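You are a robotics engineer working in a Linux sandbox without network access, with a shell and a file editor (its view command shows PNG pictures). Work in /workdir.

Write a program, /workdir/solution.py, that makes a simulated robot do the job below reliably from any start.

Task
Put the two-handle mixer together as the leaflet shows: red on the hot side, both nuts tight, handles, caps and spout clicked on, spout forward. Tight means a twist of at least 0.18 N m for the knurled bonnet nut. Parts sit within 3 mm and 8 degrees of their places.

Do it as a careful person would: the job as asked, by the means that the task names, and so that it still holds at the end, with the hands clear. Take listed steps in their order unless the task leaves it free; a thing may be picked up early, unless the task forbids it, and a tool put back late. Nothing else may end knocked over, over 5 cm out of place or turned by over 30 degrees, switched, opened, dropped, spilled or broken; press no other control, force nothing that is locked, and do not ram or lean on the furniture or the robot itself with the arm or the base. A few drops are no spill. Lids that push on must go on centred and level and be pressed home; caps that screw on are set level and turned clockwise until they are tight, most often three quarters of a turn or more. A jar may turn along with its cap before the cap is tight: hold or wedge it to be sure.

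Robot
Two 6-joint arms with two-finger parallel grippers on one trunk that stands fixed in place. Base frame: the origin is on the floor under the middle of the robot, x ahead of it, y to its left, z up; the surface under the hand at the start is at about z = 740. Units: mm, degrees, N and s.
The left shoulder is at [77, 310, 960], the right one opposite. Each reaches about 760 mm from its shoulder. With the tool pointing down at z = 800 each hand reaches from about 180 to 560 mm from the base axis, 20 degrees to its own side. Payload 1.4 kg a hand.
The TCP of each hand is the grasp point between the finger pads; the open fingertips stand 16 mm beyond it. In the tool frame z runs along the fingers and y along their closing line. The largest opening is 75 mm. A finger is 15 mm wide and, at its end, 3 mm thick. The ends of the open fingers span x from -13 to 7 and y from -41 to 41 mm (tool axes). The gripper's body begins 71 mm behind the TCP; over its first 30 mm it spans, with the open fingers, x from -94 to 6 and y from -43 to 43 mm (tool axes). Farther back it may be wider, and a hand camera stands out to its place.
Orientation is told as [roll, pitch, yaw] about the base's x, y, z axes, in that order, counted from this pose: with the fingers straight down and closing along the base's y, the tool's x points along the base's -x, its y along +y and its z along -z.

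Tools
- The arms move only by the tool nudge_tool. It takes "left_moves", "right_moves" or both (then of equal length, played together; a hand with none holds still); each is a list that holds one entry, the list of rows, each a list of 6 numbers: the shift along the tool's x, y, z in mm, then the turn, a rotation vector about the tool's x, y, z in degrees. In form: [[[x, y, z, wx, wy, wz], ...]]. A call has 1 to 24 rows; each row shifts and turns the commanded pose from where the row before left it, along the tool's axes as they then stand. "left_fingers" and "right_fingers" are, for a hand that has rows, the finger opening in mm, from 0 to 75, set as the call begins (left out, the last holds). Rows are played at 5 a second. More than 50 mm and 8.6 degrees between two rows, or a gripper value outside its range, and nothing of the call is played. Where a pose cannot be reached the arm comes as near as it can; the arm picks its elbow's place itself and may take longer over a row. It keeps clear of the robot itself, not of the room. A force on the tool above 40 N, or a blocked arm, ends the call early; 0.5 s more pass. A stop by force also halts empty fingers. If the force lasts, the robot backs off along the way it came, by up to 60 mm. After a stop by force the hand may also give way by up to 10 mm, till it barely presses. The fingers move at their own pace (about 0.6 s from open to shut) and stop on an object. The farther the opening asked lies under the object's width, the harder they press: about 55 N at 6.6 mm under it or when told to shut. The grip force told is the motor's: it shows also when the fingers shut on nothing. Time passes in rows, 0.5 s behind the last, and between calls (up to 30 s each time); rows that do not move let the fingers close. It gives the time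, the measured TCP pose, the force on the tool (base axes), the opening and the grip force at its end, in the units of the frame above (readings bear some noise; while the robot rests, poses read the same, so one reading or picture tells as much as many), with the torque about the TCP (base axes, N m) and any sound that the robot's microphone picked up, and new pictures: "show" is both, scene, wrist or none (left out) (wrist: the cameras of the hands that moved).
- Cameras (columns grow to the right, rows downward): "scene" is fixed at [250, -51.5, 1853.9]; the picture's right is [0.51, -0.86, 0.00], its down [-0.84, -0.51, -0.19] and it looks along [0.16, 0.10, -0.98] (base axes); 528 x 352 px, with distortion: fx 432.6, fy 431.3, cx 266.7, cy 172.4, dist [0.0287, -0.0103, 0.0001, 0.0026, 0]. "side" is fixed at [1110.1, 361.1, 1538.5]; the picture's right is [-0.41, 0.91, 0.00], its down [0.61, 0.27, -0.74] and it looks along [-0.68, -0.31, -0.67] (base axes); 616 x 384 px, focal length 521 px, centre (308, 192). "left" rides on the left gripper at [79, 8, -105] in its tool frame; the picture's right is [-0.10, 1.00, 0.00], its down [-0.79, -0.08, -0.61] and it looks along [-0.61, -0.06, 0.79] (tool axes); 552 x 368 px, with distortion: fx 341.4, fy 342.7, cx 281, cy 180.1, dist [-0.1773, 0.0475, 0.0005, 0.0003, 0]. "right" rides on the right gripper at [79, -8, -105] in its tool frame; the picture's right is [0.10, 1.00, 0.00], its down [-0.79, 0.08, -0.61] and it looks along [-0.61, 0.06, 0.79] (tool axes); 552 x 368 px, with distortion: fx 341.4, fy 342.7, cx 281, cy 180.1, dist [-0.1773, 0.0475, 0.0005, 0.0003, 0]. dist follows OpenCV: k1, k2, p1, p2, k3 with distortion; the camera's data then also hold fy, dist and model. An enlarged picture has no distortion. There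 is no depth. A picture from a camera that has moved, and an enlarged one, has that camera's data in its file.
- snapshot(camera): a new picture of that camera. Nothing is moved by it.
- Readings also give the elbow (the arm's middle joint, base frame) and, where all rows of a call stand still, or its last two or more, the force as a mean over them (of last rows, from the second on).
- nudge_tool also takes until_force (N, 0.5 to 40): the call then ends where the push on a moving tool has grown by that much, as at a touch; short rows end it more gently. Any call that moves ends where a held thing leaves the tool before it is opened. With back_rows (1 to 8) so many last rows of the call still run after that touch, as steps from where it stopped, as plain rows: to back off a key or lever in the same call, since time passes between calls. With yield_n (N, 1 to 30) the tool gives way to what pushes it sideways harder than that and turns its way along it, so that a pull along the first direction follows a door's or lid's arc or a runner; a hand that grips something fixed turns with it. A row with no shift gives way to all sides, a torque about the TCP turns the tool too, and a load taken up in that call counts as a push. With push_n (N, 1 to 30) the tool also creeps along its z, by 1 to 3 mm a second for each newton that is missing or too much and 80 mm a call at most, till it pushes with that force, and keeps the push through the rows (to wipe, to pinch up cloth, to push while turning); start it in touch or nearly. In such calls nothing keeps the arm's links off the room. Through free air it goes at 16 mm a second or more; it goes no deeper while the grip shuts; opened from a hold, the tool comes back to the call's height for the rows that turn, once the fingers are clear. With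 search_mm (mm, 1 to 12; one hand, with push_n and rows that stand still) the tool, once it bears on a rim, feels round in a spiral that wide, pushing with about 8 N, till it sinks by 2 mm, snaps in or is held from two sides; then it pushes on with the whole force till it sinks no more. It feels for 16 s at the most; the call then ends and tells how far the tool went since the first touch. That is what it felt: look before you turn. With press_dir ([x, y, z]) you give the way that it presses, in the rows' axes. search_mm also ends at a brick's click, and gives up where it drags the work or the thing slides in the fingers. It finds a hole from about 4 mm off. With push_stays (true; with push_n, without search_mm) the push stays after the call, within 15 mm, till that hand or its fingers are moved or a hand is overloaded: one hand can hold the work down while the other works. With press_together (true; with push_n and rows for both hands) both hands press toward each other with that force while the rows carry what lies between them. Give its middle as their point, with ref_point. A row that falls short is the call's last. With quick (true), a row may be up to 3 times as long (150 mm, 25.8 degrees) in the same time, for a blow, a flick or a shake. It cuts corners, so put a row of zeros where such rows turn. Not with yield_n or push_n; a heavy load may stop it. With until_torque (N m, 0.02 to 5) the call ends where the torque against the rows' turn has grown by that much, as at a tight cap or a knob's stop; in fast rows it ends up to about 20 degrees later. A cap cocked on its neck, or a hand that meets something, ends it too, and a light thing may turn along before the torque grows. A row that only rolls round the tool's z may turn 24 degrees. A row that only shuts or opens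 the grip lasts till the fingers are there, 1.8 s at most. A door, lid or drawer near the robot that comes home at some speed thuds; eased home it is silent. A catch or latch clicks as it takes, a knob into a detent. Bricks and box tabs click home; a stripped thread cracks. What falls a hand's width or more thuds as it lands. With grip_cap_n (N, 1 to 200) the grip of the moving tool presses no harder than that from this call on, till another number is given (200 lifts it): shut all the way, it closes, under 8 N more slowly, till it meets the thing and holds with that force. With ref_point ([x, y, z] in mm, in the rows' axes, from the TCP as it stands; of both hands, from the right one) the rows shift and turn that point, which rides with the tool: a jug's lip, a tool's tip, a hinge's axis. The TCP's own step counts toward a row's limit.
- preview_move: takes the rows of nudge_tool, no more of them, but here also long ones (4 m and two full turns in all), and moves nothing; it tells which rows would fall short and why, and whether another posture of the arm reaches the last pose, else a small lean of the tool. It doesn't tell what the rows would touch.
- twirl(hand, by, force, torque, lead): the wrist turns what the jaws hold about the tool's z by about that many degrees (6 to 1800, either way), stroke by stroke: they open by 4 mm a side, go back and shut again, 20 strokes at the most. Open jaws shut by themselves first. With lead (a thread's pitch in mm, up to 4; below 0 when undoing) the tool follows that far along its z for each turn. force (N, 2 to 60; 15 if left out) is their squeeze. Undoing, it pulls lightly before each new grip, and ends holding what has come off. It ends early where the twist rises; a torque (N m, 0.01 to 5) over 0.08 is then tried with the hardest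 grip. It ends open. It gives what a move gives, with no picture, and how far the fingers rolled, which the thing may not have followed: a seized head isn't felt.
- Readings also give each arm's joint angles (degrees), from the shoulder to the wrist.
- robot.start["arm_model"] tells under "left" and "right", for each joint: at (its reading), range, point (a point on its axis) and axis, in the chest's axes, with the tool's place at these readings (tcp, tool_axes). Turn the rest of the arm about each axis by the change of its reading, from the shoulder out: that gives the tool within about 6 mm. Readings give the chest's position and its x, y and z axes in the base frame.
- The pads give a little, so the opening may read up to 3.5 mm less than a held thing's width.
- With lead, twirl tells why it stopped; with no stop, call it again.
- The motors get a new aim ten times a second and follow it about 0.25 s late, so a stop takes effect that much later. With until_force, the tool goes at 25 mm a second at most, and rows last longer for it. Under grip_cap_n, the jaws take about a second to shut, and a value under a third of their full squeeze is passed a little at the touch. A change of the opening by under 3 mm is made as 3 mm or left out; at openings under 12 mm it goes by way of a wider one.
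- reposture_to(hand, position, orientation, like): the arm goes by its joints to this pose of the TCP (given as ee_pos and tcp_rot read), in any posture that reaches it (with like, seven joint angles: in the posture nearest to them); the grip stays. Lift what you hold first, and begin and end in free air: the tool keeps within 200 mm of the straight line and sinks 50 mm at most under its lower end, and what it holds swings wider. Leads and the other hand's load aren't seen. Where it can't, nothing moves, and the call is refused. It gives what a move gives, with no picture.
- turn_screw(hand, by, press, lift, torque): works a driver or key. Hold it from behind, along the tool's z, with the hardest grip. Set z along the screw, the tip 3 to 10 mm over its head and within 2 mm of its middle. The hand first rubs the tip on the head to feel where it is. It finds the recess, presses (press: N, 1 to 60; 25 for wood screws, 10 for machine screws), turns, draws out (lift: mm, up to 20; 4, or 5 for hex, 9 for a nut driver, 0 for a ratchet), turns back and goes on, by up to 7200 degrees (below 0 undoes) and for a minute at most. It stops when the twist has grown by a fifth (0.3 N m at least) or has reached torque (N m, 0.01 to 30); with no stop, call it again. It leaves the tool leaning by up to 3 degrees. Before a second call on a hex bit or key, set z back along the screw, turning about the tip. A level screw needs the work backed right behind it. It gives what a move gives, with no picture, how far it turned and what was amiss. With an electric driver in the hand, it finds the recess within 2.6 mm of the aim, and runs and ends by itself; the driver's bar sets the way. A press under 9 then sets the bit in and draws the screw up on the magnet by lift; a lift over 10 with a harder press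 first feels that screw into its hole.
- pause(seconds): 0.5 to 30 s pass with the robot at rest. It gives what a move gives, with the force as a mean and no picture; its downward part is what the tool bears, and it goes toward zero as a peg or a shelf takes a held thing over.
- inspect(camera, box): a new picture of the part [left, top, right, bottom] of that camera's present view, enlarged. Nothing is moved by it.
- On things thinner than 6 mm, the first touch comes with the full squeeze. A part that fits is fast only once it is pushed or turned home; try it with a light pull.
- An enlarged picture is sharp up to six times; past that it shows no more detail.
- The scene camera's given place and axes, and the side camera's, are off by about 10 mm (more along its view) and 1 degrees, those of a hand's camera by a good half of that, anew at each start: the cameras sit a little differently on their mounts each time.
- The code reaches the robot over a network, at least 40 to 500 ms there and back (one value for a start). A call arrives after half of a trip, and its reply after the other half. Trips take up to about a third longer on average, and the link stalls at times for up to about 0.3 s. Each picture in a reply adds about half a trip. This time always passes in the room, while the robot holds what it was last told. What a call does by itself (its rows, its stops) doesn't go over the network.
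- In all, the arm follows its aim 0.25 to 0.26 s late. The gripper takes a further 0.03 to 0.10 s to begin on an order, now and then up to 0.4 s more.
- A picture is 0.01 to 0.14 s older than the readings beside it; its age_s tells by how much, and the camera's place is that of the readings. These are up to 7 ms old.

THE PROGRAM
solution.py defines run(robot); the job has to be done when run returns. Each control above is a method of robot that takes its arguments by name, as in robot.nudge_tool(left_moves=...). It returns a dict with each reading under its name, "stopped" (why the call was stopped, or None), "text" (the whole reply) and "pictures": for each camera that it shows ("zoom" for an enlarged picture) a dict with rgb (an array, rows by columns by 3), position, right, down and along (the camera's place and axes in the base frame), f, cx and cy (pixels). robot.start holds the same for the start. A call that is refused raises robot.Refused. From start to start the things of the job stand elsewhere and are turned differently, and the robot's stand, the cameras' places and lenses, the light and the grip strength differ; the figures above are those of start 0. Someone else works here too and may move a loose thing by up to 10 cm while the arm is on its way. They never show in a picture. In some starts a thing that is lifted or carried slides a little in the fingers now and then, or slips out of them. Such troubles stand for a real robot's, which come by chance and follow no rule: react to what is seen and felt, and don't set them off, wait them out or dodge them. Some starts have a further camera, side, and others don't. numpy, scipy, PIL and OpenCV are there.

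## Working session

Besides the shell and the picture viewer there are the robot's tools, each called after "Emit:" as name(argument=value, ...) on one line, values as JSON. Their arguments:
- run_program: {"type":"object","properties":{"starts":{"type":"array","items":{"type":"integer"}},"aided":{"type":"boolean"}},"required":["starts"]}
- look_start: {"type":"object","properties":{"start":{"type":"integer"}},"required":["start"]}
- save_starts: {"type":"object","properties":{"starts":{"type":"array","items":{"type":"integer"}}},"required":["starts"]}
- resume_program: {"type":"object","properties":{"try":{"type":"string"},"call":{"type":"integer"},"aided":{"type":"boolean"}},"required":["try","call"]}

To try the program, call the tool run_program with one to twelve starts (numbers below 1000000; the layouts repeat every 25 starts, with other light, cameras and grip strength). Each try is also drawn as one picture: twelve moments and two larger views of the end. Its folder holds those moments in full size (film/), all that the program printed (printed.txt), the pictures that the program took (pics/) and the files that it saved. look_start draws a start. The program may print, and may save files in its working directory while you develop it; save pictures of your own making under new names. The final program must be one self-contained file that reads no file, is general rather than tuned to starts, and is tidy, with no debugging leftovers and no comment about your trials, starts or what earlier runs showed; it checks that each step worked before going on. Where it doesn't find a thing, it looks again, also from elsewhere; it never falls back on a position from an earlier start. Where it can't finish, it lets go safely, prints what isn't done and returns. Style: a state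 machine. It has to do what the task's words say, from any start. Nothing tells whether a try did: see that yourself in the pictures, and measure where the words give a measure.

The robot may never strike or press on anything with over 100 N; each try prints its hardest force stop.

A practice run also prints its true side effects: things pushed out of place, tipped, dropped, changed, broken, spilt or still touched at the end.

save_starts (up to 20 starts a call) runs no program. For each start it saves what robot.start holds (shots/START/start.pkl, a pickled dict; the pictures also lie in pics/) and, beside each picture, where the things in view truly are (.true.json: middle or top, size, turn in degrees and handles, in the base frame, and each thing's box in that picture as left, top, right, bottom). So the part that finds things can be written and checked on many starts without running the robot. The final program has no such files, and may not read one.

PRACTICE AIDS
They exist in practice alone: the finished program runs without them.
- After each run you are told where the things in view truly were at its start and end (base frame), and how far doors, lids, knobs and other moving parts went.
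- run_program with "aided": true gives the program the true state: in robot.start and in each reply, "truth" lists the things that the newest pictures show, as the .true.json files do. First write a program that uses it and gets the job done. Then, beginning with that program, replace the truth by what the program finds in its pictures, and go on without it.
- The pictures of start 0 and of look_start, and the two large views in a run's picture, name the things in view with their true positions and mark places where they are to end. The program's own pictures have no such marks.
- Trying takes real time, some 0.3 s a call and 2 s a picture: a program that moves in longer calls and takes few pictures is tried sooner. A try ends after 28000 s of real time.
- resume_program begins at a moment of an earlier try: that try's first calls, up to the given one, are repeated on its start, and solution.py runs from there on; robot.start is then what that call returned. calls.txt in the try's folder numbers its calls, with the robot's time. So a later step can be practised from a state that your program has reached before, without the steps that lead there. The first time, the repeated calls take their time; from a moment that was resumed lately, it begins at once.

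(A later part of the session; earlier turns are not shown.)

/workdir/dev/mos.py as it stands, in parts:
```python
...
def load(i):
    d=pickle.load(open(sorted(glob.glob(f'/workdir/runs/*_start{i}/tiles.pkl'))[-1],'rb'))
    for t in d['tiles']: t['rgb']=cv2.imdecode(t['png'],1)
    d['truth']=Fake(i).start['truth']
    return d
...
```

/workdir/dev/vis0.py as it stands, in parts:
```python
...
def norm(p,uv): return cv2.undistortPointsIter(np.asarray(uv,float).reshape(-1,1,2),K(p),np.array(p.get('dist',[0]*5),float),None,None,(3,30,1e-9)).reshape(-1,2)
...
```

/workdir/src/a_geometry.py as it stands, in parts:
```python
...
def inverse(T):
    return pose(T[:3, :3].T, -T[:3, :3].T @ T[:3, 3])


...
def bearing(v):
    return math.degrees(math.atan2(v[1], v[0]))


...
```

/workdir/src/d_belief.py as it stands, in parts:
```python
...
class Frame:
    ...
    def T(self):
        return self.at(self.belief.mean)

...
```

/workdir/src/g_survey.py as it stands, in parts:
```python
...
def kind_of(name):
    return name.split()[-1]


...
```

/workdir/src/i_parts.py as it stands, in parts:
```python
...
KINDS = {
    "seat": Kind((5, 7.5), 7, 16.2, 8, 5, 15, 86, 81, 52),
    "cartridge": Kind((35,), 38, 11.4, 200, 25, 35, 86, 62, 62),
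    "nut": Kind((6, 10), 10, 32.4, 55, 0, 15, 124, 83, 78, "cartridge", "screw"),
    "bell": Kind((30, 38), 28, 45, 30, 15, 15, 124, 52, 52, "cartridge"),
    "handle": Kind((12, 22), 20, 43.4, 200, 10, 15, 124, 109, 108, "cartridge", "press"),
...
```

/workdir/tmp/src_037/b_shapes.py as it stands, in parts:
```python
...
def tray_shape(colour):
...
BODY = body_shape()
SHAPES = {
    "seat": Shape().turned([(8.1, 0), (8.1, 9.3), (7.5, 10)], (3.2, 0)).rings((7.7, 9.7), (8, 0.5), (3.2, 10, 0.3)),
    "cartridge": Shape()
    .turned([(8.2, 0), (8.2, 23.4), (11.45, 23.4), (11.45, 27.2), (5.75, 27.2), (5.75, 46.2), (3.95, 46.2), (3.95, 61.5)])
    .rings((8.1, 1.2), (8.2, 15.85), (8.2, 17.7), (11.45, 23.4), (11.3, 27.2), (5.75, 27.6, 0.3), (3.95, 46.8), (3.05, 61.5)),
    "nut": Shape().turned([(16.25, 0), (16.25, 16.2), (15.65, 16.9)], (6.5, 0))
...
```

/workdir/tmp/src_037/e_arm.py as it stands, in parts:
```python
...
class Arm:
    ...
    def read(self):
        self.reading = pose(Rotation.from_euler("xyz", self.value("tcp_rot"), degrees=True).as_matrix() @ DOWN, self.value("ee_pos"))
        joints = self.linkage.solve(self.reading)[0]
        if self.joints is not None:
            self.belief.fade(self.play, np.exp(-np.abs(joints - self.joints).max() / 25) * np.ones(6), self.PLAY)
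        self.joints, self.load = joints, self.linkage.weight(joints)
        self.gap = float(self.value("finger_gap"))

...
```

View /workdir/tmp/a.png

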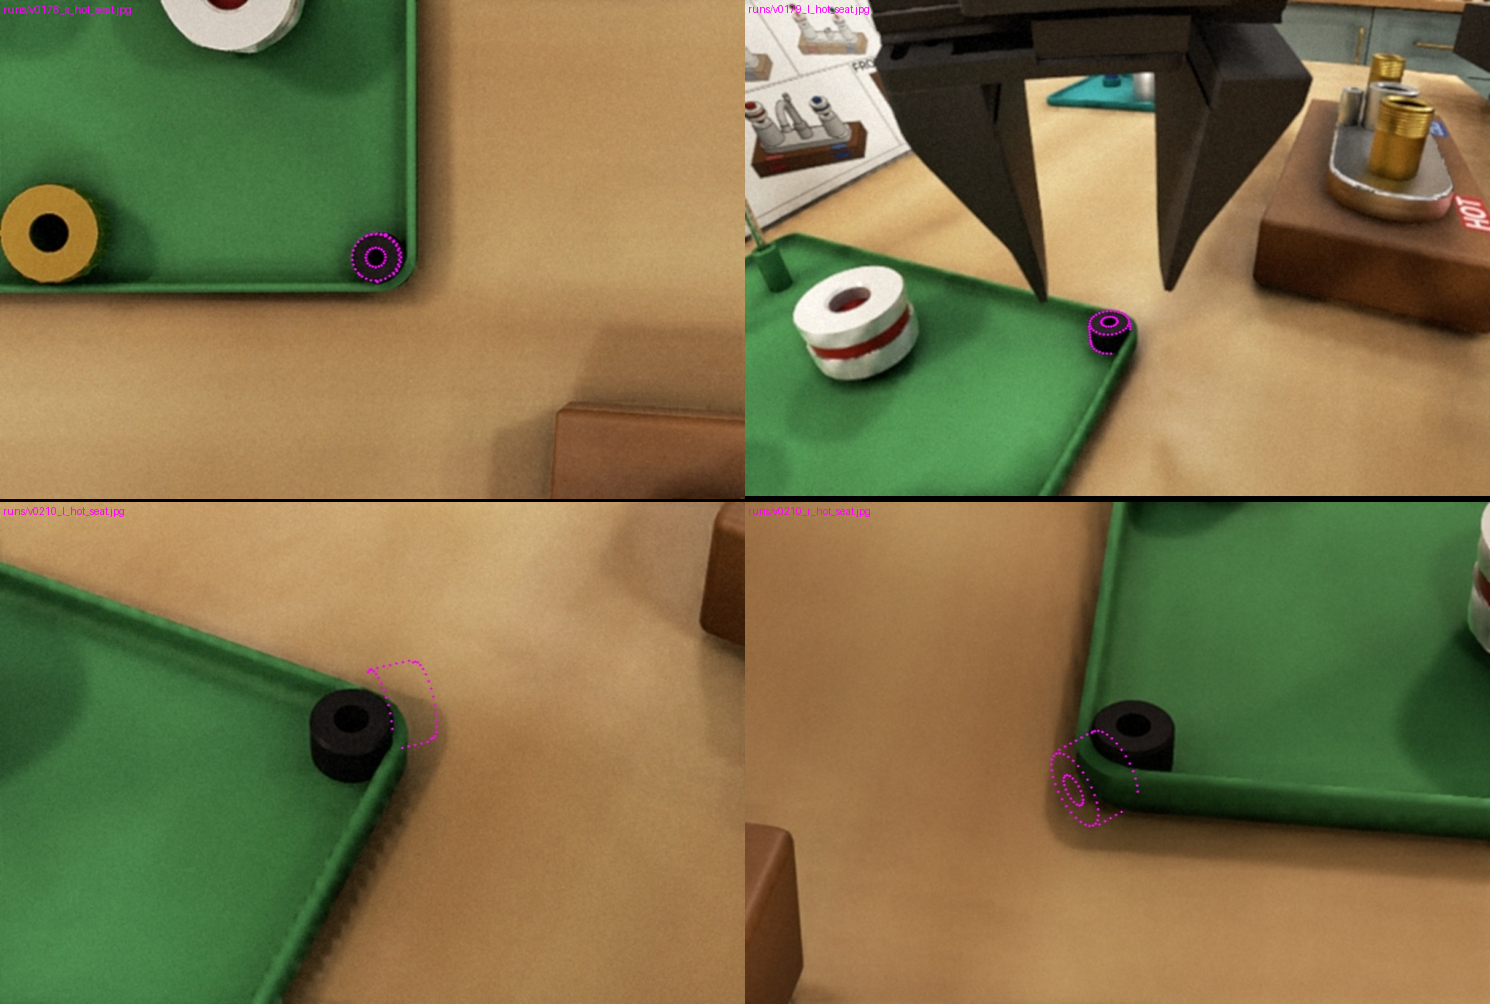

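```bash
cd /workdir; python3 - <<'P'
import json,glob,numpy as np
for s in range(25):
    d=json.load(open(f'shots/{s}/pics/000_scene.true.json'));L=[v for v in d.values() if isinstance(v,list)][0] if isinstance(d,dict) and 'things' not in d else d['things']
    tr=[t for t in L if 'tray' in t['name']];out=[]
    for t in L:
        if t['name']=='rubber seat':
            for r in tr:
                a=np.radians(r['yaw']+90);v=np.array(t['centre'][:2])-r['centre'][:2];v=np.array([[np.cos(a),np.sin(a)],[-np.sin(a),np.cos(a)]])@v
                g=np.array([106,116])-abs(v)-8.1
                if g.min()>-25 and g.min()<12: out.append((g.round().tolist(),t['foot_top_z'][0],t['tilt']))
    print(s,len(tr),out)
P
grep -h -A8 "== OFFER \['\(hot\|cold\) seat" runs/03[6-9]_*/log.txt | grep "see \(hot\|cold\) seat" | awk '{$1="";print}' | cut -c1-150 | head -50
```

```text
0 1 []
1 1 []
2 1 []
3 1 []
4 1 []
5 1 [([15.0, -11.0], 740.0, 0)]
6 1 []
7 1 []
8 1 []
9 1 []
10 1 []
11 1 []
12 1 [([-4.0, 30.0], 744.0, 0)]
13 1 []
14 1 []
15 1 []
16 1 []
17 1 []
18 1 []
19 1 []
20 1 []
21 1 []
22 1 []
23 1 []
24 1 [([-11.0, 10.0], 744.0, 0)]
 see hot seat 0.52 lz:0.42 rz:0.61 | lz:0.42 rz:0.63 | rz:0.63 lz:0.38 moved [-0.1 1.4 -0.7 -0. 0. -0. ]
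 see hot seat 0.44 lz:0.27 rz:0.60 | lz:0.30 rz:0.61 | rz:0.62 lz:0.27 moved [ 0. 0.2 -0.2 0.3 -0. 0. ]
 see cold seat 0.55 rz:0.46 lz:0.64 | rz:0.46 lz:0.65 | lz:0.65 rz:0.44 moved [-0. 1. -0.4 -1.2 -0.1 0. ]
 see cold seat 0.44 rz:0.32 lz:0.49 | rz:0.37 lz:0.51 | lz:0.51 rz:0.29 moved [-0. 0.3 -0.4 0.8 -0. -0.1]
 see hot seat 0.47 lz:0.31 rz:0.62 | lz:0.30 rz:0.62 | rz:0.63 lz:0.29 moved [-0.1 1.3 -0.6 -1. 0.1 -0. ]
 see hot seat 0.39 lz:0.23 rz:0.55 | lz:0.23 rz:0.56 | rz:0.56 lz:0.23 moved [-0. -0. 0. -0.2 0. -0. ]
 see cold seat 0.50 rz:0.39 lz:0.61 | rz:0.30 lz:0.59 | lz:0.61 rz:0.35 moved [-0.1 1.4 -0.9 -1.1 -0.1 0. ]
 see cold seat 0.39 rz:0.31 lz:0.47 | rz:0.37 lz:0.47 | lz:0.48 rz:0.31 moved [-0. 0. 0. -0. -0. 0.]
 see hot seat 0.49 lz:0.45 rz:0.53 | lz:0.45 rz:0.58 | rz:0.58 lz:0.45 moved [-0. 1.6 -0.2 -1. 0.1 -0. ]
 see hot seat 0.43 lz:0.40 rz:0.45 | lz:0.38 rz:0.48 | rz:0.47 lz:0.40 moved [-0.1 0. -0. 0.5 0. 0. ]
 see cold seat 0.54 rz:0.46 lz:0.62(11) | rz:0.47 lz:0.65 | lz:0.65 rz:0.43 moved [-0.1 2.2 -2.2 -1.3 -0.1 0. ]
 see cold seat 0.51 rz:0.36 lz:0.58 | rz:0.42 lz:0.60 | lz:0.60 rz:0.36 moved [ 0. 0. -0. 0.6 -0.2 0. ]
 see hot seat 0.12 lz:-0.00(0x) rz:0.24 | lz:0.23(22x) rz:0.31 | rz:0.31 lz:0.03(0x) moved [-0. 0.5 3.1 1.1 -0.1 -0. ]
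 see hot seat NO lz:0.09(0x) rz:0.00(0x) | lz:0.17(0x) rz:0.00(0x) | rz:0.00(0x) lz:0.17(0x) moved [0. 0. 0. 0. 0. 0.]
 see hot seat 0.20 lz:0.15(0x) rz:0.24 | lz:0.24(32x) rz:0.40 | rz:0.40 lz:0.07(0x) moved [ 0. -1.6 1.7 -13.2 -0.3 0.1]
 see hot seat 0.15 lz:0.04(0x) rz:0.16(0x) | lz:0.30 rz:0.10(0x) | rz:0.15(0x) lz:0.30 moved [ -0. 0.8 6.6 -14.6 2.6 -2.6]
 see cold seat 0.50 rz:0.41 lz:0.59 | rz:0.20(0x) lz:0.61 | lz:0.61 rz:0.38 moved [-0.1 1.9 -0.7 -0.8 -0.1 0. ]
 see cold seat 0.33 rz:0.30 lz:0.37 | rz:0.30 lz:0.41 | lz:0.41 rz:0.30 moved [-0. 0. -0. -0.1 -0. 0. ]
 see hot seat 0.50 lz:0.42 rz:0.58 | lz:0.42 rz:0.59 | rz:0.60 lz:0.40 moved [-0.1 1.5 -1.4 -1.2 0.1 -0. ]
 see hot seat 0.40 lz:0.28 rz:0.51 | lz:0.30 rz:0.52 | rz:0.52 lz:0.24 moved [-0. 0.1 -0. 0.1 -0. 0. ]
 see cold seat 0.55 rz:0.49 lz:0.62 | rz:0.50 lz:0.64 | lz:0.64 rz:0.46 moved [-0.1 1.9 -2.2 -1.2 -0.1 0. ]
 see cold seat 0.50 rz:0.40 lz:0.59 | rz:0.45 lz:0.60 | lz:0.60 rz:0.40 moved [-0. 0. -0. -0.2 -0. 0. ]
 see hot seat 0.47 lz:0.39 rz:0.56 | lz:0.39 rz:0.57 | rz:0.57 lz:0.37 moved [-0.1 -0. -1.3 0.5 0.1 -0. ]
 see hot seat 0.48 lz:0.34 rz:0.61 | lz:0.37 rz:0.65 | rz:0.68 lz:0.35 moved [-0. -0. 0. -0. 0. 0.]
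 see cold seat 0.50 rz:0.35 lz:0.66 | rz:0.35 lz:0.67 | lz:0.68 rz:0.32 moved [-0.1 0.7 -0. -0.5 -0. 0. ]
 see cold seat 0.36 rz:0.29 lz:0.44 | rz:0.32 lz:0.43 | lz:0.43 rz:0.31 moved [-0. 0. -0. -0.3 0. -0. ]
 see hot seat 0.57 lz:0.42 rz:0.72 | lz:0.43 rz:0.74 | rz:0.76 lz:0.37 moved [-0.1 0.4 -0.8 0.2 0. -0. ]
 see hot seat 0.55 lz:0.28 rz:0.70 | lz:0.37 rz:0.72 | rz:0.43 lz:0.33 moved [-0. 0.3 -0.4 -0. 0.2 -0.1]
 see hot seat 0.48 lz:0.39 rz:0.58 | lz:0.40 rz:0.58 | rz:0.59 lz:0.40 moved [-0.1 1.7 -1.6 0.2 -0. -0. ]
 see hot seat 0.46 lz:0.32 rz:0.60 | lz:0.35 rz:0.60 | rz:0.61 lz:0.35 moved [-0. -0. 0. -0.1 0. 0. ]
 see cold seat 0.61 rz:0.46 lz:0.75 moved [-0. 0.5 -0.8 -0.6 -0.1 0. ]
 see cold seat 0.51 rz:0.37 lz:0.64 | rz:0.38 lz:0.64 | lz:0.64 rz:0.37 moved [ 0. 0. -0. -0. -0. 0.]
 see hot seat 0.46 lz:0.41 rz:0.51 | lz:0.41 rz:0.54 | rz:0.57 lz:0.39 moved [-0.1 1.1 -1.2 0.3 0. -0. ]
 see hot seat 0.46 lz:0.35 rz:0.48 | lz:0.37 rz:0.53 | rz:0.56 lz:0.35 moved [ 0. -0.1 0. -0.5 -0.1 0. ]
 see cold seat 0.52 rz:0.41 lz:0.63 | rz:0.41 lz:0.66 | lz:0.65 rz:0.39 moved [-0.1 1.5 -0.2 -0.8 -0.1 0. ]
 see cold seat 0.44 rz:0.32 lz:0.57 | rz:0.38 lz:0.57 | lz:0.57 rz:0.32 moved [ 0. 0. -0. -0.1 -0. 0. ]
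 see hot seat 0.49 lz:0.34 rz:0.64 | lz:0.34 rz:0.65 | rz:0.67 lz:0.33 moved [-0.1 1.6 -0.8 0.5 0.1 -0. ]
 see hot seat 0.45 lz:0.27 rz:0.63 | lz:0.28 rz:0.64 | rz:0.66 lz:0.27 moved [-0. 0. 0. -0.6 0.1 0. ]
 see cold seat 0.56 rz:0.41 lz:0.71 | rz:0.42 lz:0.72 | lz:0.75 rz:0.40 moved [-0. 0.9 -0.4 -0.9 -0.1 0. ]
 see cold seat 0.54 rz:0.30 lz:0.70 | rz:0.35 lz:0.73 | lz:0.72 rz:0.30 moved [ 0. -0.1 0.1 -0.2 -0.4 0. ]
 see hot seat 0.49 lz:0.39 rz:0.58 | lz:0.40 rz:0.59 | rz:0.64 lz:0.38 moved [-0.1 1.4 0.5 -1.7 0.1 -0. ]
 see hot seat 0.30 lz:0.26 rz:0.34 | lz:0.32 rz:0.34 | rz:0.35 lz:0.26 moved [-0. 0. 0. -0.1 0. -0. ]
 see cold seat 0.49 rz:0.43 lz:0.55 | rz:0.43 lz:0.57 | lz:0.57 rz:0.37 moved [-0.1 2.1 -1.7 -1.2 -0.1 0. ]
 see cold seat 0.48 rz:0.36 lz:0.52 | rz:0.44 lz:0.53 | lz:0.56 rz:0.37 moved [-0. -0.2 0.2 -0.2 -0.3 0. ]
 see hot seat 0.48 rz:0.48 | rz:0.51 moved [ 0.1 0.4 0.2 0.3 0.1 -0. ]
 see hot seat 0.50 rz:0.50 | rz:0.50 moved [0. 0.1 0. 0.1 0.1 0. ]
 see hot seat 0.55 lz:0.40 rz:0.70 | lz:0.40 rz:0.75 | rz:0.74 lz:0.38 moved [-0.1 -0. 0.3 -1.1 0.1 -0. ]
 see hot seat 0.38 lz:0.26 rz:0.51 | lz:0.30 rz:0.49 | rz:0.51 lz:0.26 moved [-0. 0. 0. -0.2 0. -0. ]
 see cold seat 0.52 rz:0.40 lz:0.64 | rz:0.43 lz:0.66 | lz:0.67 rz:0.42 moved [-0. 1.6 -2.5 -0.8 -0.1 0. ]
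 see cold seat 0.52 rz:0.37 lz:0.61 | rz:0.41 lz:0.64 | lz:0.64 rz:0.38 moved [ 0.1 -0. -0.1 -0.6 -0.5 0. ]
```

```bash
cd /workdir; python3 - <<'P'
import json,glob,numpy as np
for s in range(25):
    d=json.load(open(f'shots/{s}/pics/000_scene.true.json'));L=[v for v in d.values() if isinstance(v,list)][0] if isinstance(d,dict) and 'things' not in d else d['things']
    g=lambda n:[np.array(t['centre'][:2]) for t in L if n in t['name']]
    tr=[(np.array(t['centre'][:2]),t['yaw']) for t in L if 'tray' in t['name']];out=[]
    if g('hot cart') and g('rod'):
        u=(g('rod')[0]-g('hot cart')[0]);u/=np.linalg.norm(u);tr.append((g('hot cart')[0]-75*np.array([-u[1],u[0]]),np.degrees(np.arctan2(u[1],u[0]))))
    for t in L:
        for key,rad in (('rubber seat',8.1),('cap',11),('nut',16.3)):
          if key in t['name']:
            for c,yaw in tr:
                a=np.radians(yaw);v=np.array(t['centre'][:2])-c;v=np.array([[np.cos(a),np.sin(a)],[-np.sin(a),np.cos(a)]])@v
                gp=np.array([106,116])-abs(v)-rad
                if gp.min()>-2*rad-10 and gp.min()<8: out.append((key[-4:],gp.round().tolist(),t['foot_top_z'][0],t['tilt']))
    print(s,len(tr),out)
P
```

```text
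0 2 [('nut', [83.0, -42.0], 740.0, 0)]
1 2 [('seat', [14.0, -21.0], 740.0, 0), ('cap', [18.0, -2.0], 744.0, 0)]
2 2 [('seat', [69.0, -22.0], 740.0, 0), ('seat', [69.0, -22.0], 740.0, 0)]
3 2 [('nut', [-12.0, -36.0], 740.0, 0)]
4 2 []
5 2 [('seat', [-21.0, 25.0], 740.0, 0), ('seat', [-21.0, 25.0], 740.0, 0)]
6 2 []
7 2 [('seat', [54.0, 8.0], 744.0, 0)]
8 2 [('nut', [63.0, -42.0], 740.0, 0)]
9 2 []
10 2 []
11 2 [('cap', [48.0, -25.0], 738.0, 14), ('cap', [24.0, 4.0], 744.0, 0)]
12 2 [('seat', [20.0, 6.0], 744.0, 0), ('seat', [20.0, 6.0], 744.0, 0), ('nut', [78.0, 4.0], 744.0, 0), ('nut', [78.0, 4.0], 744.0, 0)]
13 2 []
14 2 []
15 2 [('nut', [77.0, -1.0], 744.0, 0)]
16 2 [('seat', [70.0, 7.0], 744.0, 0), ('cap', [2.0, 35.0], 744.0, 0)]
17 2 []
18 2 [('nut', [78.0, 3.0], 744.0, 0), ('cap', [89.0, 5.0], 744.0, 0)]
19 2 [('nut', [11.0, 1.0], 744.0, 0)]
20 2 [('nut', [55.0, -42.0], 740.0, 0)]
21 2 [('seat', [73.0, -22.0], 740.0, 0)]
22 2 []
23 2 [('cap', [-25.0, -22.0], 740.0, 0), ('cap', [-16.0, -25.0], 739.0, 15)]
24 2 [('seat', [-0.0, -1.0], 744.0, 0), ('seat', [-0.0, -1.0], 744.0, 0), ('nut', [82.0, -0.0], 744.0, 0), ('nut', [82.0, -0.0], 744.0, 0)]
```

```bash
cd /workdir; cat dev/mock.py | head -80; cat tmp/m2.py; cat dev/sub.py
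```

```text
# offline stand-in for the robot: ideal arms, canned pictures
import pickle,glob,json,time,sys,copy
exec(''.join(open(f).read() for f in sorted(glob.glob('/workdir/src/*.py'))))
np.set_printoptions(precision=2,suppress=True,linewidth=200)
QUIET=True
def dbg(*a):
    if not QUIET: print('   ',*a)
Arm.SAG=np.zeros(6)
class Mock:
    class Refused(Exception): pass
    def __init__(s,n):
        s.start=pickle.load(open(f'/workdir/shots/{n}/start.pkl','rb'));s.r={k:v for k,v in s.start.items() if k!='pictures'};s.width=20;s.calls=0;s.heard=''
        s.T={a:pose(Rotation.from_euler("xyz",s.r[a+"_tcp_rot"],degrees=True).as_matrix()@DOWN,s.r[a+"_ee_pos"]) for a in SIDES}
    def reply(s,**k):
        s.calls+=1
        for a,T in s.T.items(): s.r[a+'_ee_pos']=T[:3,3].tolist();s.r[a+'_tcp_rot']=Rotation.from_matrix(T[:3,:3]@DOWN).as_euler('xyz',degrees=True).tolist()
        return dict(s.r,**dict(dict(stopped=None,text='',heard=s.heard,pictures={}),**k))
    def nudge_tool(s,**k):
        for a in SIDES:
            if a+'_moves' in k:
                assert 1<=len(k[a+'_moves'][0])<=24
                for row in k[a+'_moves'][0]:
                    assert length(np.array(row[:3]))<=50 and length(np.array(row[3:]))<=8.6,row
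                    s.T[a]=s.T[a]@twist(np.array(row))
            if a+'_fingers' in k: s.r[a+'_finger_gap']=k[a+'_fingers'] or s.width
        return s.reply()
    def pause(s,**k): return s.reply()
    def reposture_to(s,**k): return s.reply()
    def snapshot(s,camera): return s.reply(pictures={camera:s.start['pictures'][camera]})
    def inspect(s,camera,box):
        d=dict(s.start['pictures'][camera]);im=np.asarray(d['rgb']);h,w=im.shape[:2];z=w/(box[2]-box[0])
        K=np.array([[d['f'],0,d['cx']],[0,d.get('fy',d['f']),d['cy']],[0,0,1]]);N=np.array([[d['f']*z,0,(d['cx']-box[0])*z],[0,d['f']*z,(d['cy']-box[1])*z],[0,0,1]])
        d['rgb']=cv2.remap(im,*cv2.initUndistortRectifyMap(K,np.array(d.get('dist',np.zeros(5)),float),None,N,(w,h),cv2.CV_32FC1),cv2.INTER_CUBIC)
        d.update(f=N[0,0],cx=N[0,2],cy=N[1,2]);d.pop('fy',0);d.pop('dist',0)
        return s.reply(pictures={'zoom':d})
def setup(n):
    R=Mock(n);job=Job(R);job.begin();job.survey();return R,job
exec(open('dev/mock.py').read())
R,job=setup(int(sys.argv[1]));b=job.bench;rng=np.random.default_rng(int(sys.argv[1]))
for n in STEPS:
    if n not in b.things:
        c='green' if n.startswith('hot') else 'teal'
        if 'cartridge' in n: T=b.things[c].T@shift(*SOCKETS[c][n],TRAY_FLOOR)
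        else: T=flat(300,420*(1 if c=='green' else -1),TABLE)
        print('added',n);b.note(n,SHAPES[kind_of(n)],T,[1,1,0,0,0,0],b.scene)
Bench.see=lambda s,*a,**k:0.6
Camera.close_up=lambda s,*a,**k:None
Camera.picture=lambda s,*a,**k:1
Surveyor.survey=lambda s,names:s.bench.park_both()
Surveyor.brightness=lambda s,w:100 if not job.fitter or not job.fitter.arm else 5
_g=Handler.grip
def g(s,gr):
    R.width=s.kind.width-1;print('  grip',s.name,gr.arm.name,round(gr.yaw),round(gr.lean),gr.tip,gr.gap,gr.direct,'tilt',round(tilt(s.part.T)),flush=True);_g(s,gr)
Handler.grip=g
_p=Fitter.press
def p(s): _p(s);return True
Fitter.press=p
_s=Fitter.screw
def sc(s): _s(s);return True
Fitter.screw=sc
_sh=Hauler.shove
def sh(s,*a): R.width=30;_sh(s,*a)
Hauler.shove=sh
Job.search=lambda s:s.take_up if s.fitter.part.parent else s.fetch
def drop(name):
    kind=kind_of(name);side=-1 if name.startswith('cold') or name=='spout' else 1
    for _ in range(200):
        Rm=rot((0,0,rng.uniform(0,360)))@rot((0,rng.choice([t for t in RESTS[kind] if t]),0))@rot((0,0,180*rng.integers(2)))
        at=np.array([rng.uniform(260,520),side*rng.uniform(60,380)]);sk=SHAPES[kind].skin@Rm.T
        T=pose(Rm,(*(at-sk.mean(0)[:2]),job.surveyor.footing(at,0)[0]-sk[:,2].min()))
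        if all(t.shape.distance(apply(inverse(t.T)@T,SHAPES[kind].skin)).min()>3 for n,t in b.things.items() if n!=name): break
    b.things[name].put(None,T,np.zeros(6));print('DROP',name,at.round(),'tilt',round(tilt(T)),'az',round(bearing(T[:3,2])))
_f=Job.fetch;done=set()
def fetch(s):
    if len(sys.argv)>2 and s.todo[0] not in done and kind_of(s.todo[0]) in sys.argv[2]: done.add(s.todo[0]);drop(s.todo[0])
    return _f(s)
Job.fetch=fetch
_sd=Handler.set_down
def sd(s):
    _sd(s);T=s.part.T;k=kind_of(s.name);t=tilt(T);goal=0 if t<dict(cartridge=14,handle=26).get(k,35) and RESTS[k][0]==0 else min([r for r in RESTS[k] if r>60],key=lambda r:abs(r-t))
    Rm=rot(unit(np.cross(UP,T[:3,2]))*(goal-t))@T[:3,:3];sk=s.part.shape.skin@Rm.T;at=s.part.skin.mean(0)[:2]
    s.part.put(None,pose(Rm,(*(at-sk.mean(0)[:2]),job.surveyor.footing(at,0)[0]-sk[:,2].min())),np.zeros(6));print('  set down',at.round(),'tilt',round(t))
Handler.set_down=sd
_gu=Job.give_up
def gu(s):
    _gu(s);print('GIVE UP',s.todo[0]);s.fitter.mount();return s.advance
Job.give_up=gu
t=time.time();job.run(job.survey);print(time.time()-t,R.calls)
def sub(p,*pairs):
    p='/workdir/'+p;s=open(p).read()
    for a,b in zip(pairs[::2],pairs[1::2]):
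        assert s.count(a)==1,(p,a,s.count(a));s=s.replace(a,b)
    open(p,'w').write(s)
```

```bash
cd /workdir; cat > dev/ck.py <<'P'
# load a checkpoint offline:  exec(open('dev/ck.py').read()); job=load('039_start24',213)
import pickle,glob,io,time,sys
exec(''.join(open(f).read() for f in sorted(glob.glob('/workdir/src/*.py'))))
np.set_printoptions(precision=2,suppress=True,linewidth=200)
QUIET=False
def dbg(*a):
    if not QUIET: print('   ',*a)
class _R:
    class Refused(Exception): pass
class _U(pickle.Unpickler):
    def persistent_load(s,p):
        k=p.split(':');return _R() if p=='robot' else SHAPES[k[1]] if k[0]=='shape' else globals()[k[1]] if k[0]=='class' else np.zeros((int(k[1]),int(k[2]),3),np.uint8)
def load(run,n):
    job=_U(open(f'/workdir/runs/{run}/ck{n}.pkl','rb')).load();b=job.bench
    b.things['body'].shape=BODY
    for c in ('green','teal'):
        if c in b.things: b.things[c].shape=tray_shape(c)
    if job.fitter: job.fitter.kind=KINDS[kind_of(job.fitter.name)]
    return job
P
cat > tmp/t1.py <<'P'
exec(open('dev/ck.py').read())
for n in (175,204,213,240,249,285):
    job=load('039_start24',n);t=job.bench.things
    print(n,t['green'].T[:3,3],bearing(t['green'].T[:3,0]),'seat in tray',(inverse(t['green'].T)@t['hot seat'].T)[:3,3] if 'hot seat' in t else None, 'cart',(inverse(t['green'].T)@t['hot cartridge'].T)[:3,3])
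P
python3 tmp/t1.py; ls runs/039_start24/p0*|head -20
```

```text
175 [524.52 282.91 740.  ] -89.99999999991839 seat in tray [  96.97 -109.5     3.7 ] cart [ 0.   75.49  3.7 ]
204 [525.72 282.01 740.  ] -89.32596307984795 seat in tray [  98.73 -108.89    3.7 ] cart [-0.11 75.28  3.7 ]
213 [525.74 282.02 740.  ] -89.32596307984795 seat in tray [  98.01 -108.92    1.02] cart [-0.14 75.29  3.7 ]
240 [525.5 283.  740. ] -89.99999999991839 seat in tray [  98.  -108.5    3.7] cart [ 0.  75.5  3.7]
249 [525.42 282.91 740.  ] -89.99999999991839 seat in tray [  97.52 -108.49    1.94] cart [-0.01 75.5   3.7 ]
285 [526.7  283.98 740.  ] -89.64632683984233 seat in tray [  98.51 -109.02    2.38] cart [ 0.3  74.15  3.7 ]
runs/039_start24/p0017.jpg
runs/039_start24/p0046.jpg
runs/039_start24/p0119.jpg
runs/039_start24/p0152.jpg
runs/039_start24/p0173.jpg
runs/039_start24/p0203.jpg
runs/039_start24/p0239.jpg
runs/039_start24/p0275.jpg
runs/039_start24/p0311.jpg
runs/039_start24/p0347.jpg
runs/039_start24/p0385.jpg
runs/039_start24/p0421.jpg
runs/039_start24/p0461.jpg
runs/039_start24/p0549.jpg
```

```bash
cd /workdir; grep -E "DROP|FOUND|examine|spot|shut|Trouble" runs/039_start5/log.txt | sed 's/np.float64//g' | cut -c1-200 | head -90
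```

```text
186    shut 15.4 6.4
Trouble: the hot seat does not go in.
319 DROP hot seat at [336.  23. 869.] 25/30
Trouble: dropped hot seat.
345    examine [(83, (0.5)), (98, (0.28)), (92, (0.11)), (95, (0.49)), (7, (0.31)), (98, (0.08)), (92, (0.16))] [335.  19. 783.]
346 FOUND hot seat [335.  14. 782.] tilt 82 az -93 TRUE [([337.0, 13.0, 786.0], 90), ([445.0, -330.0, 749.0], 0)]
Trouble: the fingers do not get round the hot seat.
388    examine [(83, (0.49)), (88, (0.5)), (98, (0.12)), (7, (0.2)), (92, (0.49)), (91, (0.25)), (92, (0.1))] [341.  10. 783.]
389 FOUND hot seat [341.  15. 782.] tilt 90 az 85 TRUE [([343.0, 13.0, 786.0], 90), ([445.0, -330.0, 749.0], 0)]
400    shut 15.0 11.0
403    spot [430.   0. 758.] lean -37.0 worth -0.8008238627107342 tilt 7.261509412420041
437    examine [(0, (0.66)), (2, (0.65)), (97, (0.18)), (89, (0.18)), (90, (0.21)), (91, (0.18)), (90, (0.08)), (91, (0.17))] [426.  -3. 740.]
438 FOUND hot seat [425.  -4. 743.] tilt 1 az -117 TRUE [([426.0, -6.0, 745.0], 180), ([445.0, -330.0, 749.0], 0)]
448    shut 15.4 8.2
526    shut 15.0 9.1
580    shut 10.1 57.9
643    shut 10.1 58.2
708    shut 31.8 57.7
839    shut 31.1 58.2
843 DROP cold nut at [ 374. -140.  902.] 12/20
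Trouble: dropped cold nut.
866    examine [(0, (0.23))] [595. 284. 744.]
872    examine [(168, (0.16)), (3, (0.14)), (86, (0.09)), (91, (0.0)), (86, (0.07)), (80, (0.07)), (92, (0.15))] [434. -83. 757.]
879    examine [(172, (0.5)), (9, (0.52)), (71, (0.22)), (76, (0.08)), (75, (0.07)), (86, (0.21)), (105, (0.12))] [ 337. -157.  740.]
880 FOUND cold nut [ 337. -156.  746.] tilt 2 az 54 TRUE [([295.0, 86.0, 827.0], 0), ([335.0, -161.0, 748.0], 180)]
890    shut 31.1 58.1
Trouble: the cold nut does not go in.
Trouble: the cold nut does not go in.
1160    spot [ 355. -400.  760.] lean 5.0 worth 3.0937772874571694 tilt 0.5264364265450328
1188    examine [(0, (0.24))] [595. 284. 744.]
1195    examine [(177, (0.5)), (6, (0.26)), (75, (0.13)), (78, (0.21)), (82, (0.21)), (94, (0.19)), (90, (0.22))] [ 354. -400.  758.]
1201    examine [(2, (0.14)), (175, (0.16)), (88, (0.1)), (92, (0.07)), (81, (0.09)), (91, (0.07)), (89, (0.07))] [434. -84. 757.]
1208    examine [(84, (0.12)), (96, (0.13)), (93, (0.15)), (88, (0.08)), (89, (0.19)), (94, (0.13)), (7, (0.0)), (173, (0.0))] [ 398. -249.  756.]
1213    examine [(0, (0.24)), (0, (0.23)), (0, (0.19)), (0, (0.0)), (0, (0.0)), (0, (0.19)), (0, (0.14)), (0, (0.16))] [288. -64. 818.]
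1220    examine [(177, (0.5)), (6, (0.15)), (75, (0.13)), (78, (0.23)), (82, (0.25)), (94, (0.19)), (90, (0.21))] [ 354. -400.  758.]
1221 FOUND cold nut [ 354. -401.  747.] tilt 180 az 131 TRUE []
Trouble: the cold nut is not where it was.
1244    examine [(0, (0.23))] [595. 285. 744.]
1248    examine [(177, (0.52)), (17, (0.35)), (83, (0.2)), (95, (0.14)), (97, (0.19)), (78, (0.21)), (92, (0.2))] [ 397. -491.  758.]
1249 FOUND cold nut [ 397. -493.  746.] tilt 180 az -5 TRUE [([295.0, 86.0, 827.0], 0), ([395.0, -494.0, 748.0], 180)]
1259    shut 31.8 58.5
1262    spot [ 305. -325.  764.] lean -37.0 worth 1.9627311435677015 tilt 98.34616443785484
1291    examine [(0, (0.23))] [595. 285. 744.]
1297    examine [(3, (0.15)), (177, (0.16)), (88, (0.08)), (80, (0.09)), (80, (0.07)), (87, (0.0)), (96, (0.15))] [437. -81. 757.]
1302    examine [(67, (0.15)), (9, (0.17)), (107, (0.14)), (99, (0.18)), (101, (0.12)), (85, (0.12)), (172, (0.14))] [ 313. -312.  758.]
1308    examine [(84, (0.15)), (84, (0.15)), (96, (0.13)), (88, (0.2)), (89, (0.22)), (92, (0.13)), (4, (0.0)), (177, (0.0))] [ 399. -245.  760.]
1313    examine [(0, (0.24)), (0, (0.24)), (0, (0.22)), (0, (0.2)), (0, (0.2)), (0, (0.14)), (0, (0.14)), (0, (0.13))] [288. -63. 818.]
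1320    examine [(89, (0.62)), (19, (0.18)), (93, (0.15)), (173, (0.12)), (93, (0.31)), (1, (0.17)), (78, (0.1))] [ 315. -328.  753.]
1321 FOUND cold nut [ 316. -319.  757.] tilt 90 az 82 TRUE [([295.0, 86.0, 827.0], 0), ([314.0, -322.0, 756.0], 90)]
1331    shut 31.1 57.6
1334    spot [ 355. -400.  757.] lean 45.0 worth 3.3131473309459545 tilt 7.319987210784047
1367    examine [(0, (0.62)), (2, (0.62)), (164, (0.19)), (71, (0.26)), (81, (0.19)), (86, (0.09)), (89, (0.09)), (80, (0.08))] [ 361. -389.  740.]
1368 FOUND cold nut [ 361. -391.  747.] tilt 1 az 53 TRUE [([295.0, 86.0, 827.0], 0), ([359.0, -393.0, 748.0], 0)]
1377    shut 31.8 58.2
1498    shut 43.0 26.8
1566    shut 42.3 28.7
1570 DROP cold bell at [359. -75. 907.] 16/21
Trouble: dropped cold bell.
1595    examine [(0, (0.67)), (1, (0.67)), (99, (0.16)), (173, (0.22)), (99, (0.1)), (91, (0.09)), (102, (0.13)), (100, (0.11))] [369. -74. 740.]
1596 FOUND cold bell [369. -73. 763.] tilt 0 az 160 TRUE [([295.0, 87.0, 816.0], 0), ([369.0, -76.0, 764.0], 0)]
1605    shut 43.8 26.3
1672    shut 42.7 57.6
1676 DROP hot handle at [299.  89. 897.] 19/21
Trouble: dropped hot handle.
1699    examine [(0, (0.19)), (0, (0.19)), (0, (0.18)), (0, (0.18)), (0, (0.18)), (0, (0.16)), (0, (0.2)), (0, (0.2))] [294.  89. 861.]
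1705    examine [(42, (0.09)), (5, (0.16)), (172, (0.16)), (23, (0.08)), (45, (0.17)), (22, (0.08)), (26, (0.08))] [629. -33. 748.]
1712    examine [(172, (0.1)), (3, (0.1)), (92, (0.0)), (91, (0.0)), (87, (0.0)), (94, (0.0)), (90, (0.0))] [437. -83. 771.]
1719    examine [(92, (0.11)), (87, (0.1)), (87, (0.1)), (92, (0.0)), (87, (0.09)), (176, (0.0)), (2, (0.0))] [500. 200. 767.]
1728    examine [(41, (0.07)), (16, (0.15)), (44, (0.11)), (27, (0.0)), (38, (0.07)), (170, (0.09)), (75, (0.0))] [ 422. -161.  742.]
1735    examine [(83, (0.1)), (80, (0.0)), (84, (0.07)), (95, (0.0)), (173, (0.0)), (92, (0.08)), (85, (0.0)), (16, (0.11))] [300.   1. 787.]
1742    examine [(19, (0.09)), (173, (0.07)), (88, (0.0)), (84, (0.0)), (82, (0.0)), (85, (0.0)), (79, (0.0))] [431. -80. 743.]
1749    examine [(107, (0.1)), (107, (0.14)), (94, (0.0)), (72, (0.15)), (11, (0.0)), (88, (0.0)), (173, (0.0))] [253.  56. 794.]
1755    examine [(57, (0.12)), (57, (0.13)), (88, (0.1)), (96, (0.07)), (67, (0.07)), (85, (0.09)), (96, (0.12)), (178, (0.09)), (1, (0.0))] [292.  -7. 800.]
1762    examine [(10, (0.07)), (178, (0.08)), (84, (0.0)), (86, (0.0)), (81, (0.0)), (93, (0.0))] [424. -72. 768.]
1771    examine [(177, (0.0)), (95, (0.0)), (88, (0.0)), (44, (0.0)), (86, (0.0)), (3, (0.0)), (85, (0.0))] [321. 149. 770.]
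1778    examine [(78, (0.0)), (90, (0.0)), (81, (0.0)), (16, (0.0)), (84, (0.0)), (78, (0.0)), (174, (0.0))] [447. -65. 764.]
1785    examine [(36, (0.1)), (33, (0.11)), (6, (0.0)), (92, (0.0)), (45, (0.0)), (74, (0.0)), (96, (0.0)), (177, (0.0))] [ 460. -123.  749.]
1794    examine [(61, (0.0)), (48, (0.09)), (33, (0.0)), (87, (0.0)), (48, (0.0)), (85, (0.0)), (87, (0.0)), (12, (0.0)), (6, (0.0)), (177, (0.17))] [242.  56. 771.]
1799    examine [(73, (0.0)), (89, (0.0)), (87, (0.0)), (86, (0.0)), (87, (0.0)), (85, (0.0)), (84, (0.31)), (177, (0.0)), (1, (0.0))] [186. 208. 760.]
1803    examine [(94, (0.0)), (6, (0.0)), (176, (0.0)), (75, (0.1)), (99, (0.12)), (86, (0.0)), (87, (0.16))] [272.  69. 794.]
1812    examine [(5, (0.0)), (91, (0.0)), (174, (0.0)), (91, (0.0)), (87, (0.0)), (94, (0.0)), (89, (0.0))] [670. 167. 739.]
1819    examine [(35, (0.0)), (38, (0.0)), (8, (0.0)), (107, (0.1)), (82, (0.0)), (89, (0.0)), (171, (0.0))] [577. 166. 771.]
1827    examine [(42, (0.07)), (35, (0.0)), (16, (0.0)), (10, (0.0)), (173, (0.0)), (48, (0.12)), (174, (0.0))] [367. 370. 746.]
1835    examine [(83, (0.24)), (79, (0.14)), (46, (0.0)), (82, (0.0)), (86, (0.19)), (79, (0.0)), (89, (0.0)), (170, (0.0)), (11, (0.0))] [342.  47. 796.]
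1842    examine [(80, (0.1)), (92, (0.07)), (43, (0.0)), (82, (0.0)), (88, (0.0)), (83, (0.07)), (9, (0.0)), (171, (0.0))] [316.  91. 793.]
1849    examine [(91, (0.1)), (85, (0.09)), (176, (0.09)), (39, (0.0)), (40, (0.0)), (79, (0.12)), (85, (0.08)), (8, (0.0))] [340.  -3. 794.]
1858    examine [(104, (0.2)), (105, (0.11)), (95, (0.0)), (95, (0.0)), (105, (0.17)), (74, (0.08)), (75, (0.07)), (10, (0.0)), (169, (0.0))] [282.  11. 803.]
1865    examine [(103, (0.11)), (107, (0.09)), (87, (0.0)), (82, (0.1)), (37, (0.0)), (82, (0.07)), (171, (0.08)), (6, (0.0))] [280.  25. 815.]
1872    examine [(84, (0.07)), (36, (0.08)), (91, (0.0)), (90, (0.09)), (88, (0.1)), (77, (0.0)), (88, (0.12)), (177, (0.0)), (4, (0.0))] [279.  30. 807.]
1881    examine [(101, (0.0)), (4, (0.0)), (77, (0.0)), (178, (0.0)), (89, (0.0)), (91, (0.0)), (84, (0.0))] [ 300. -114.  764.]
```

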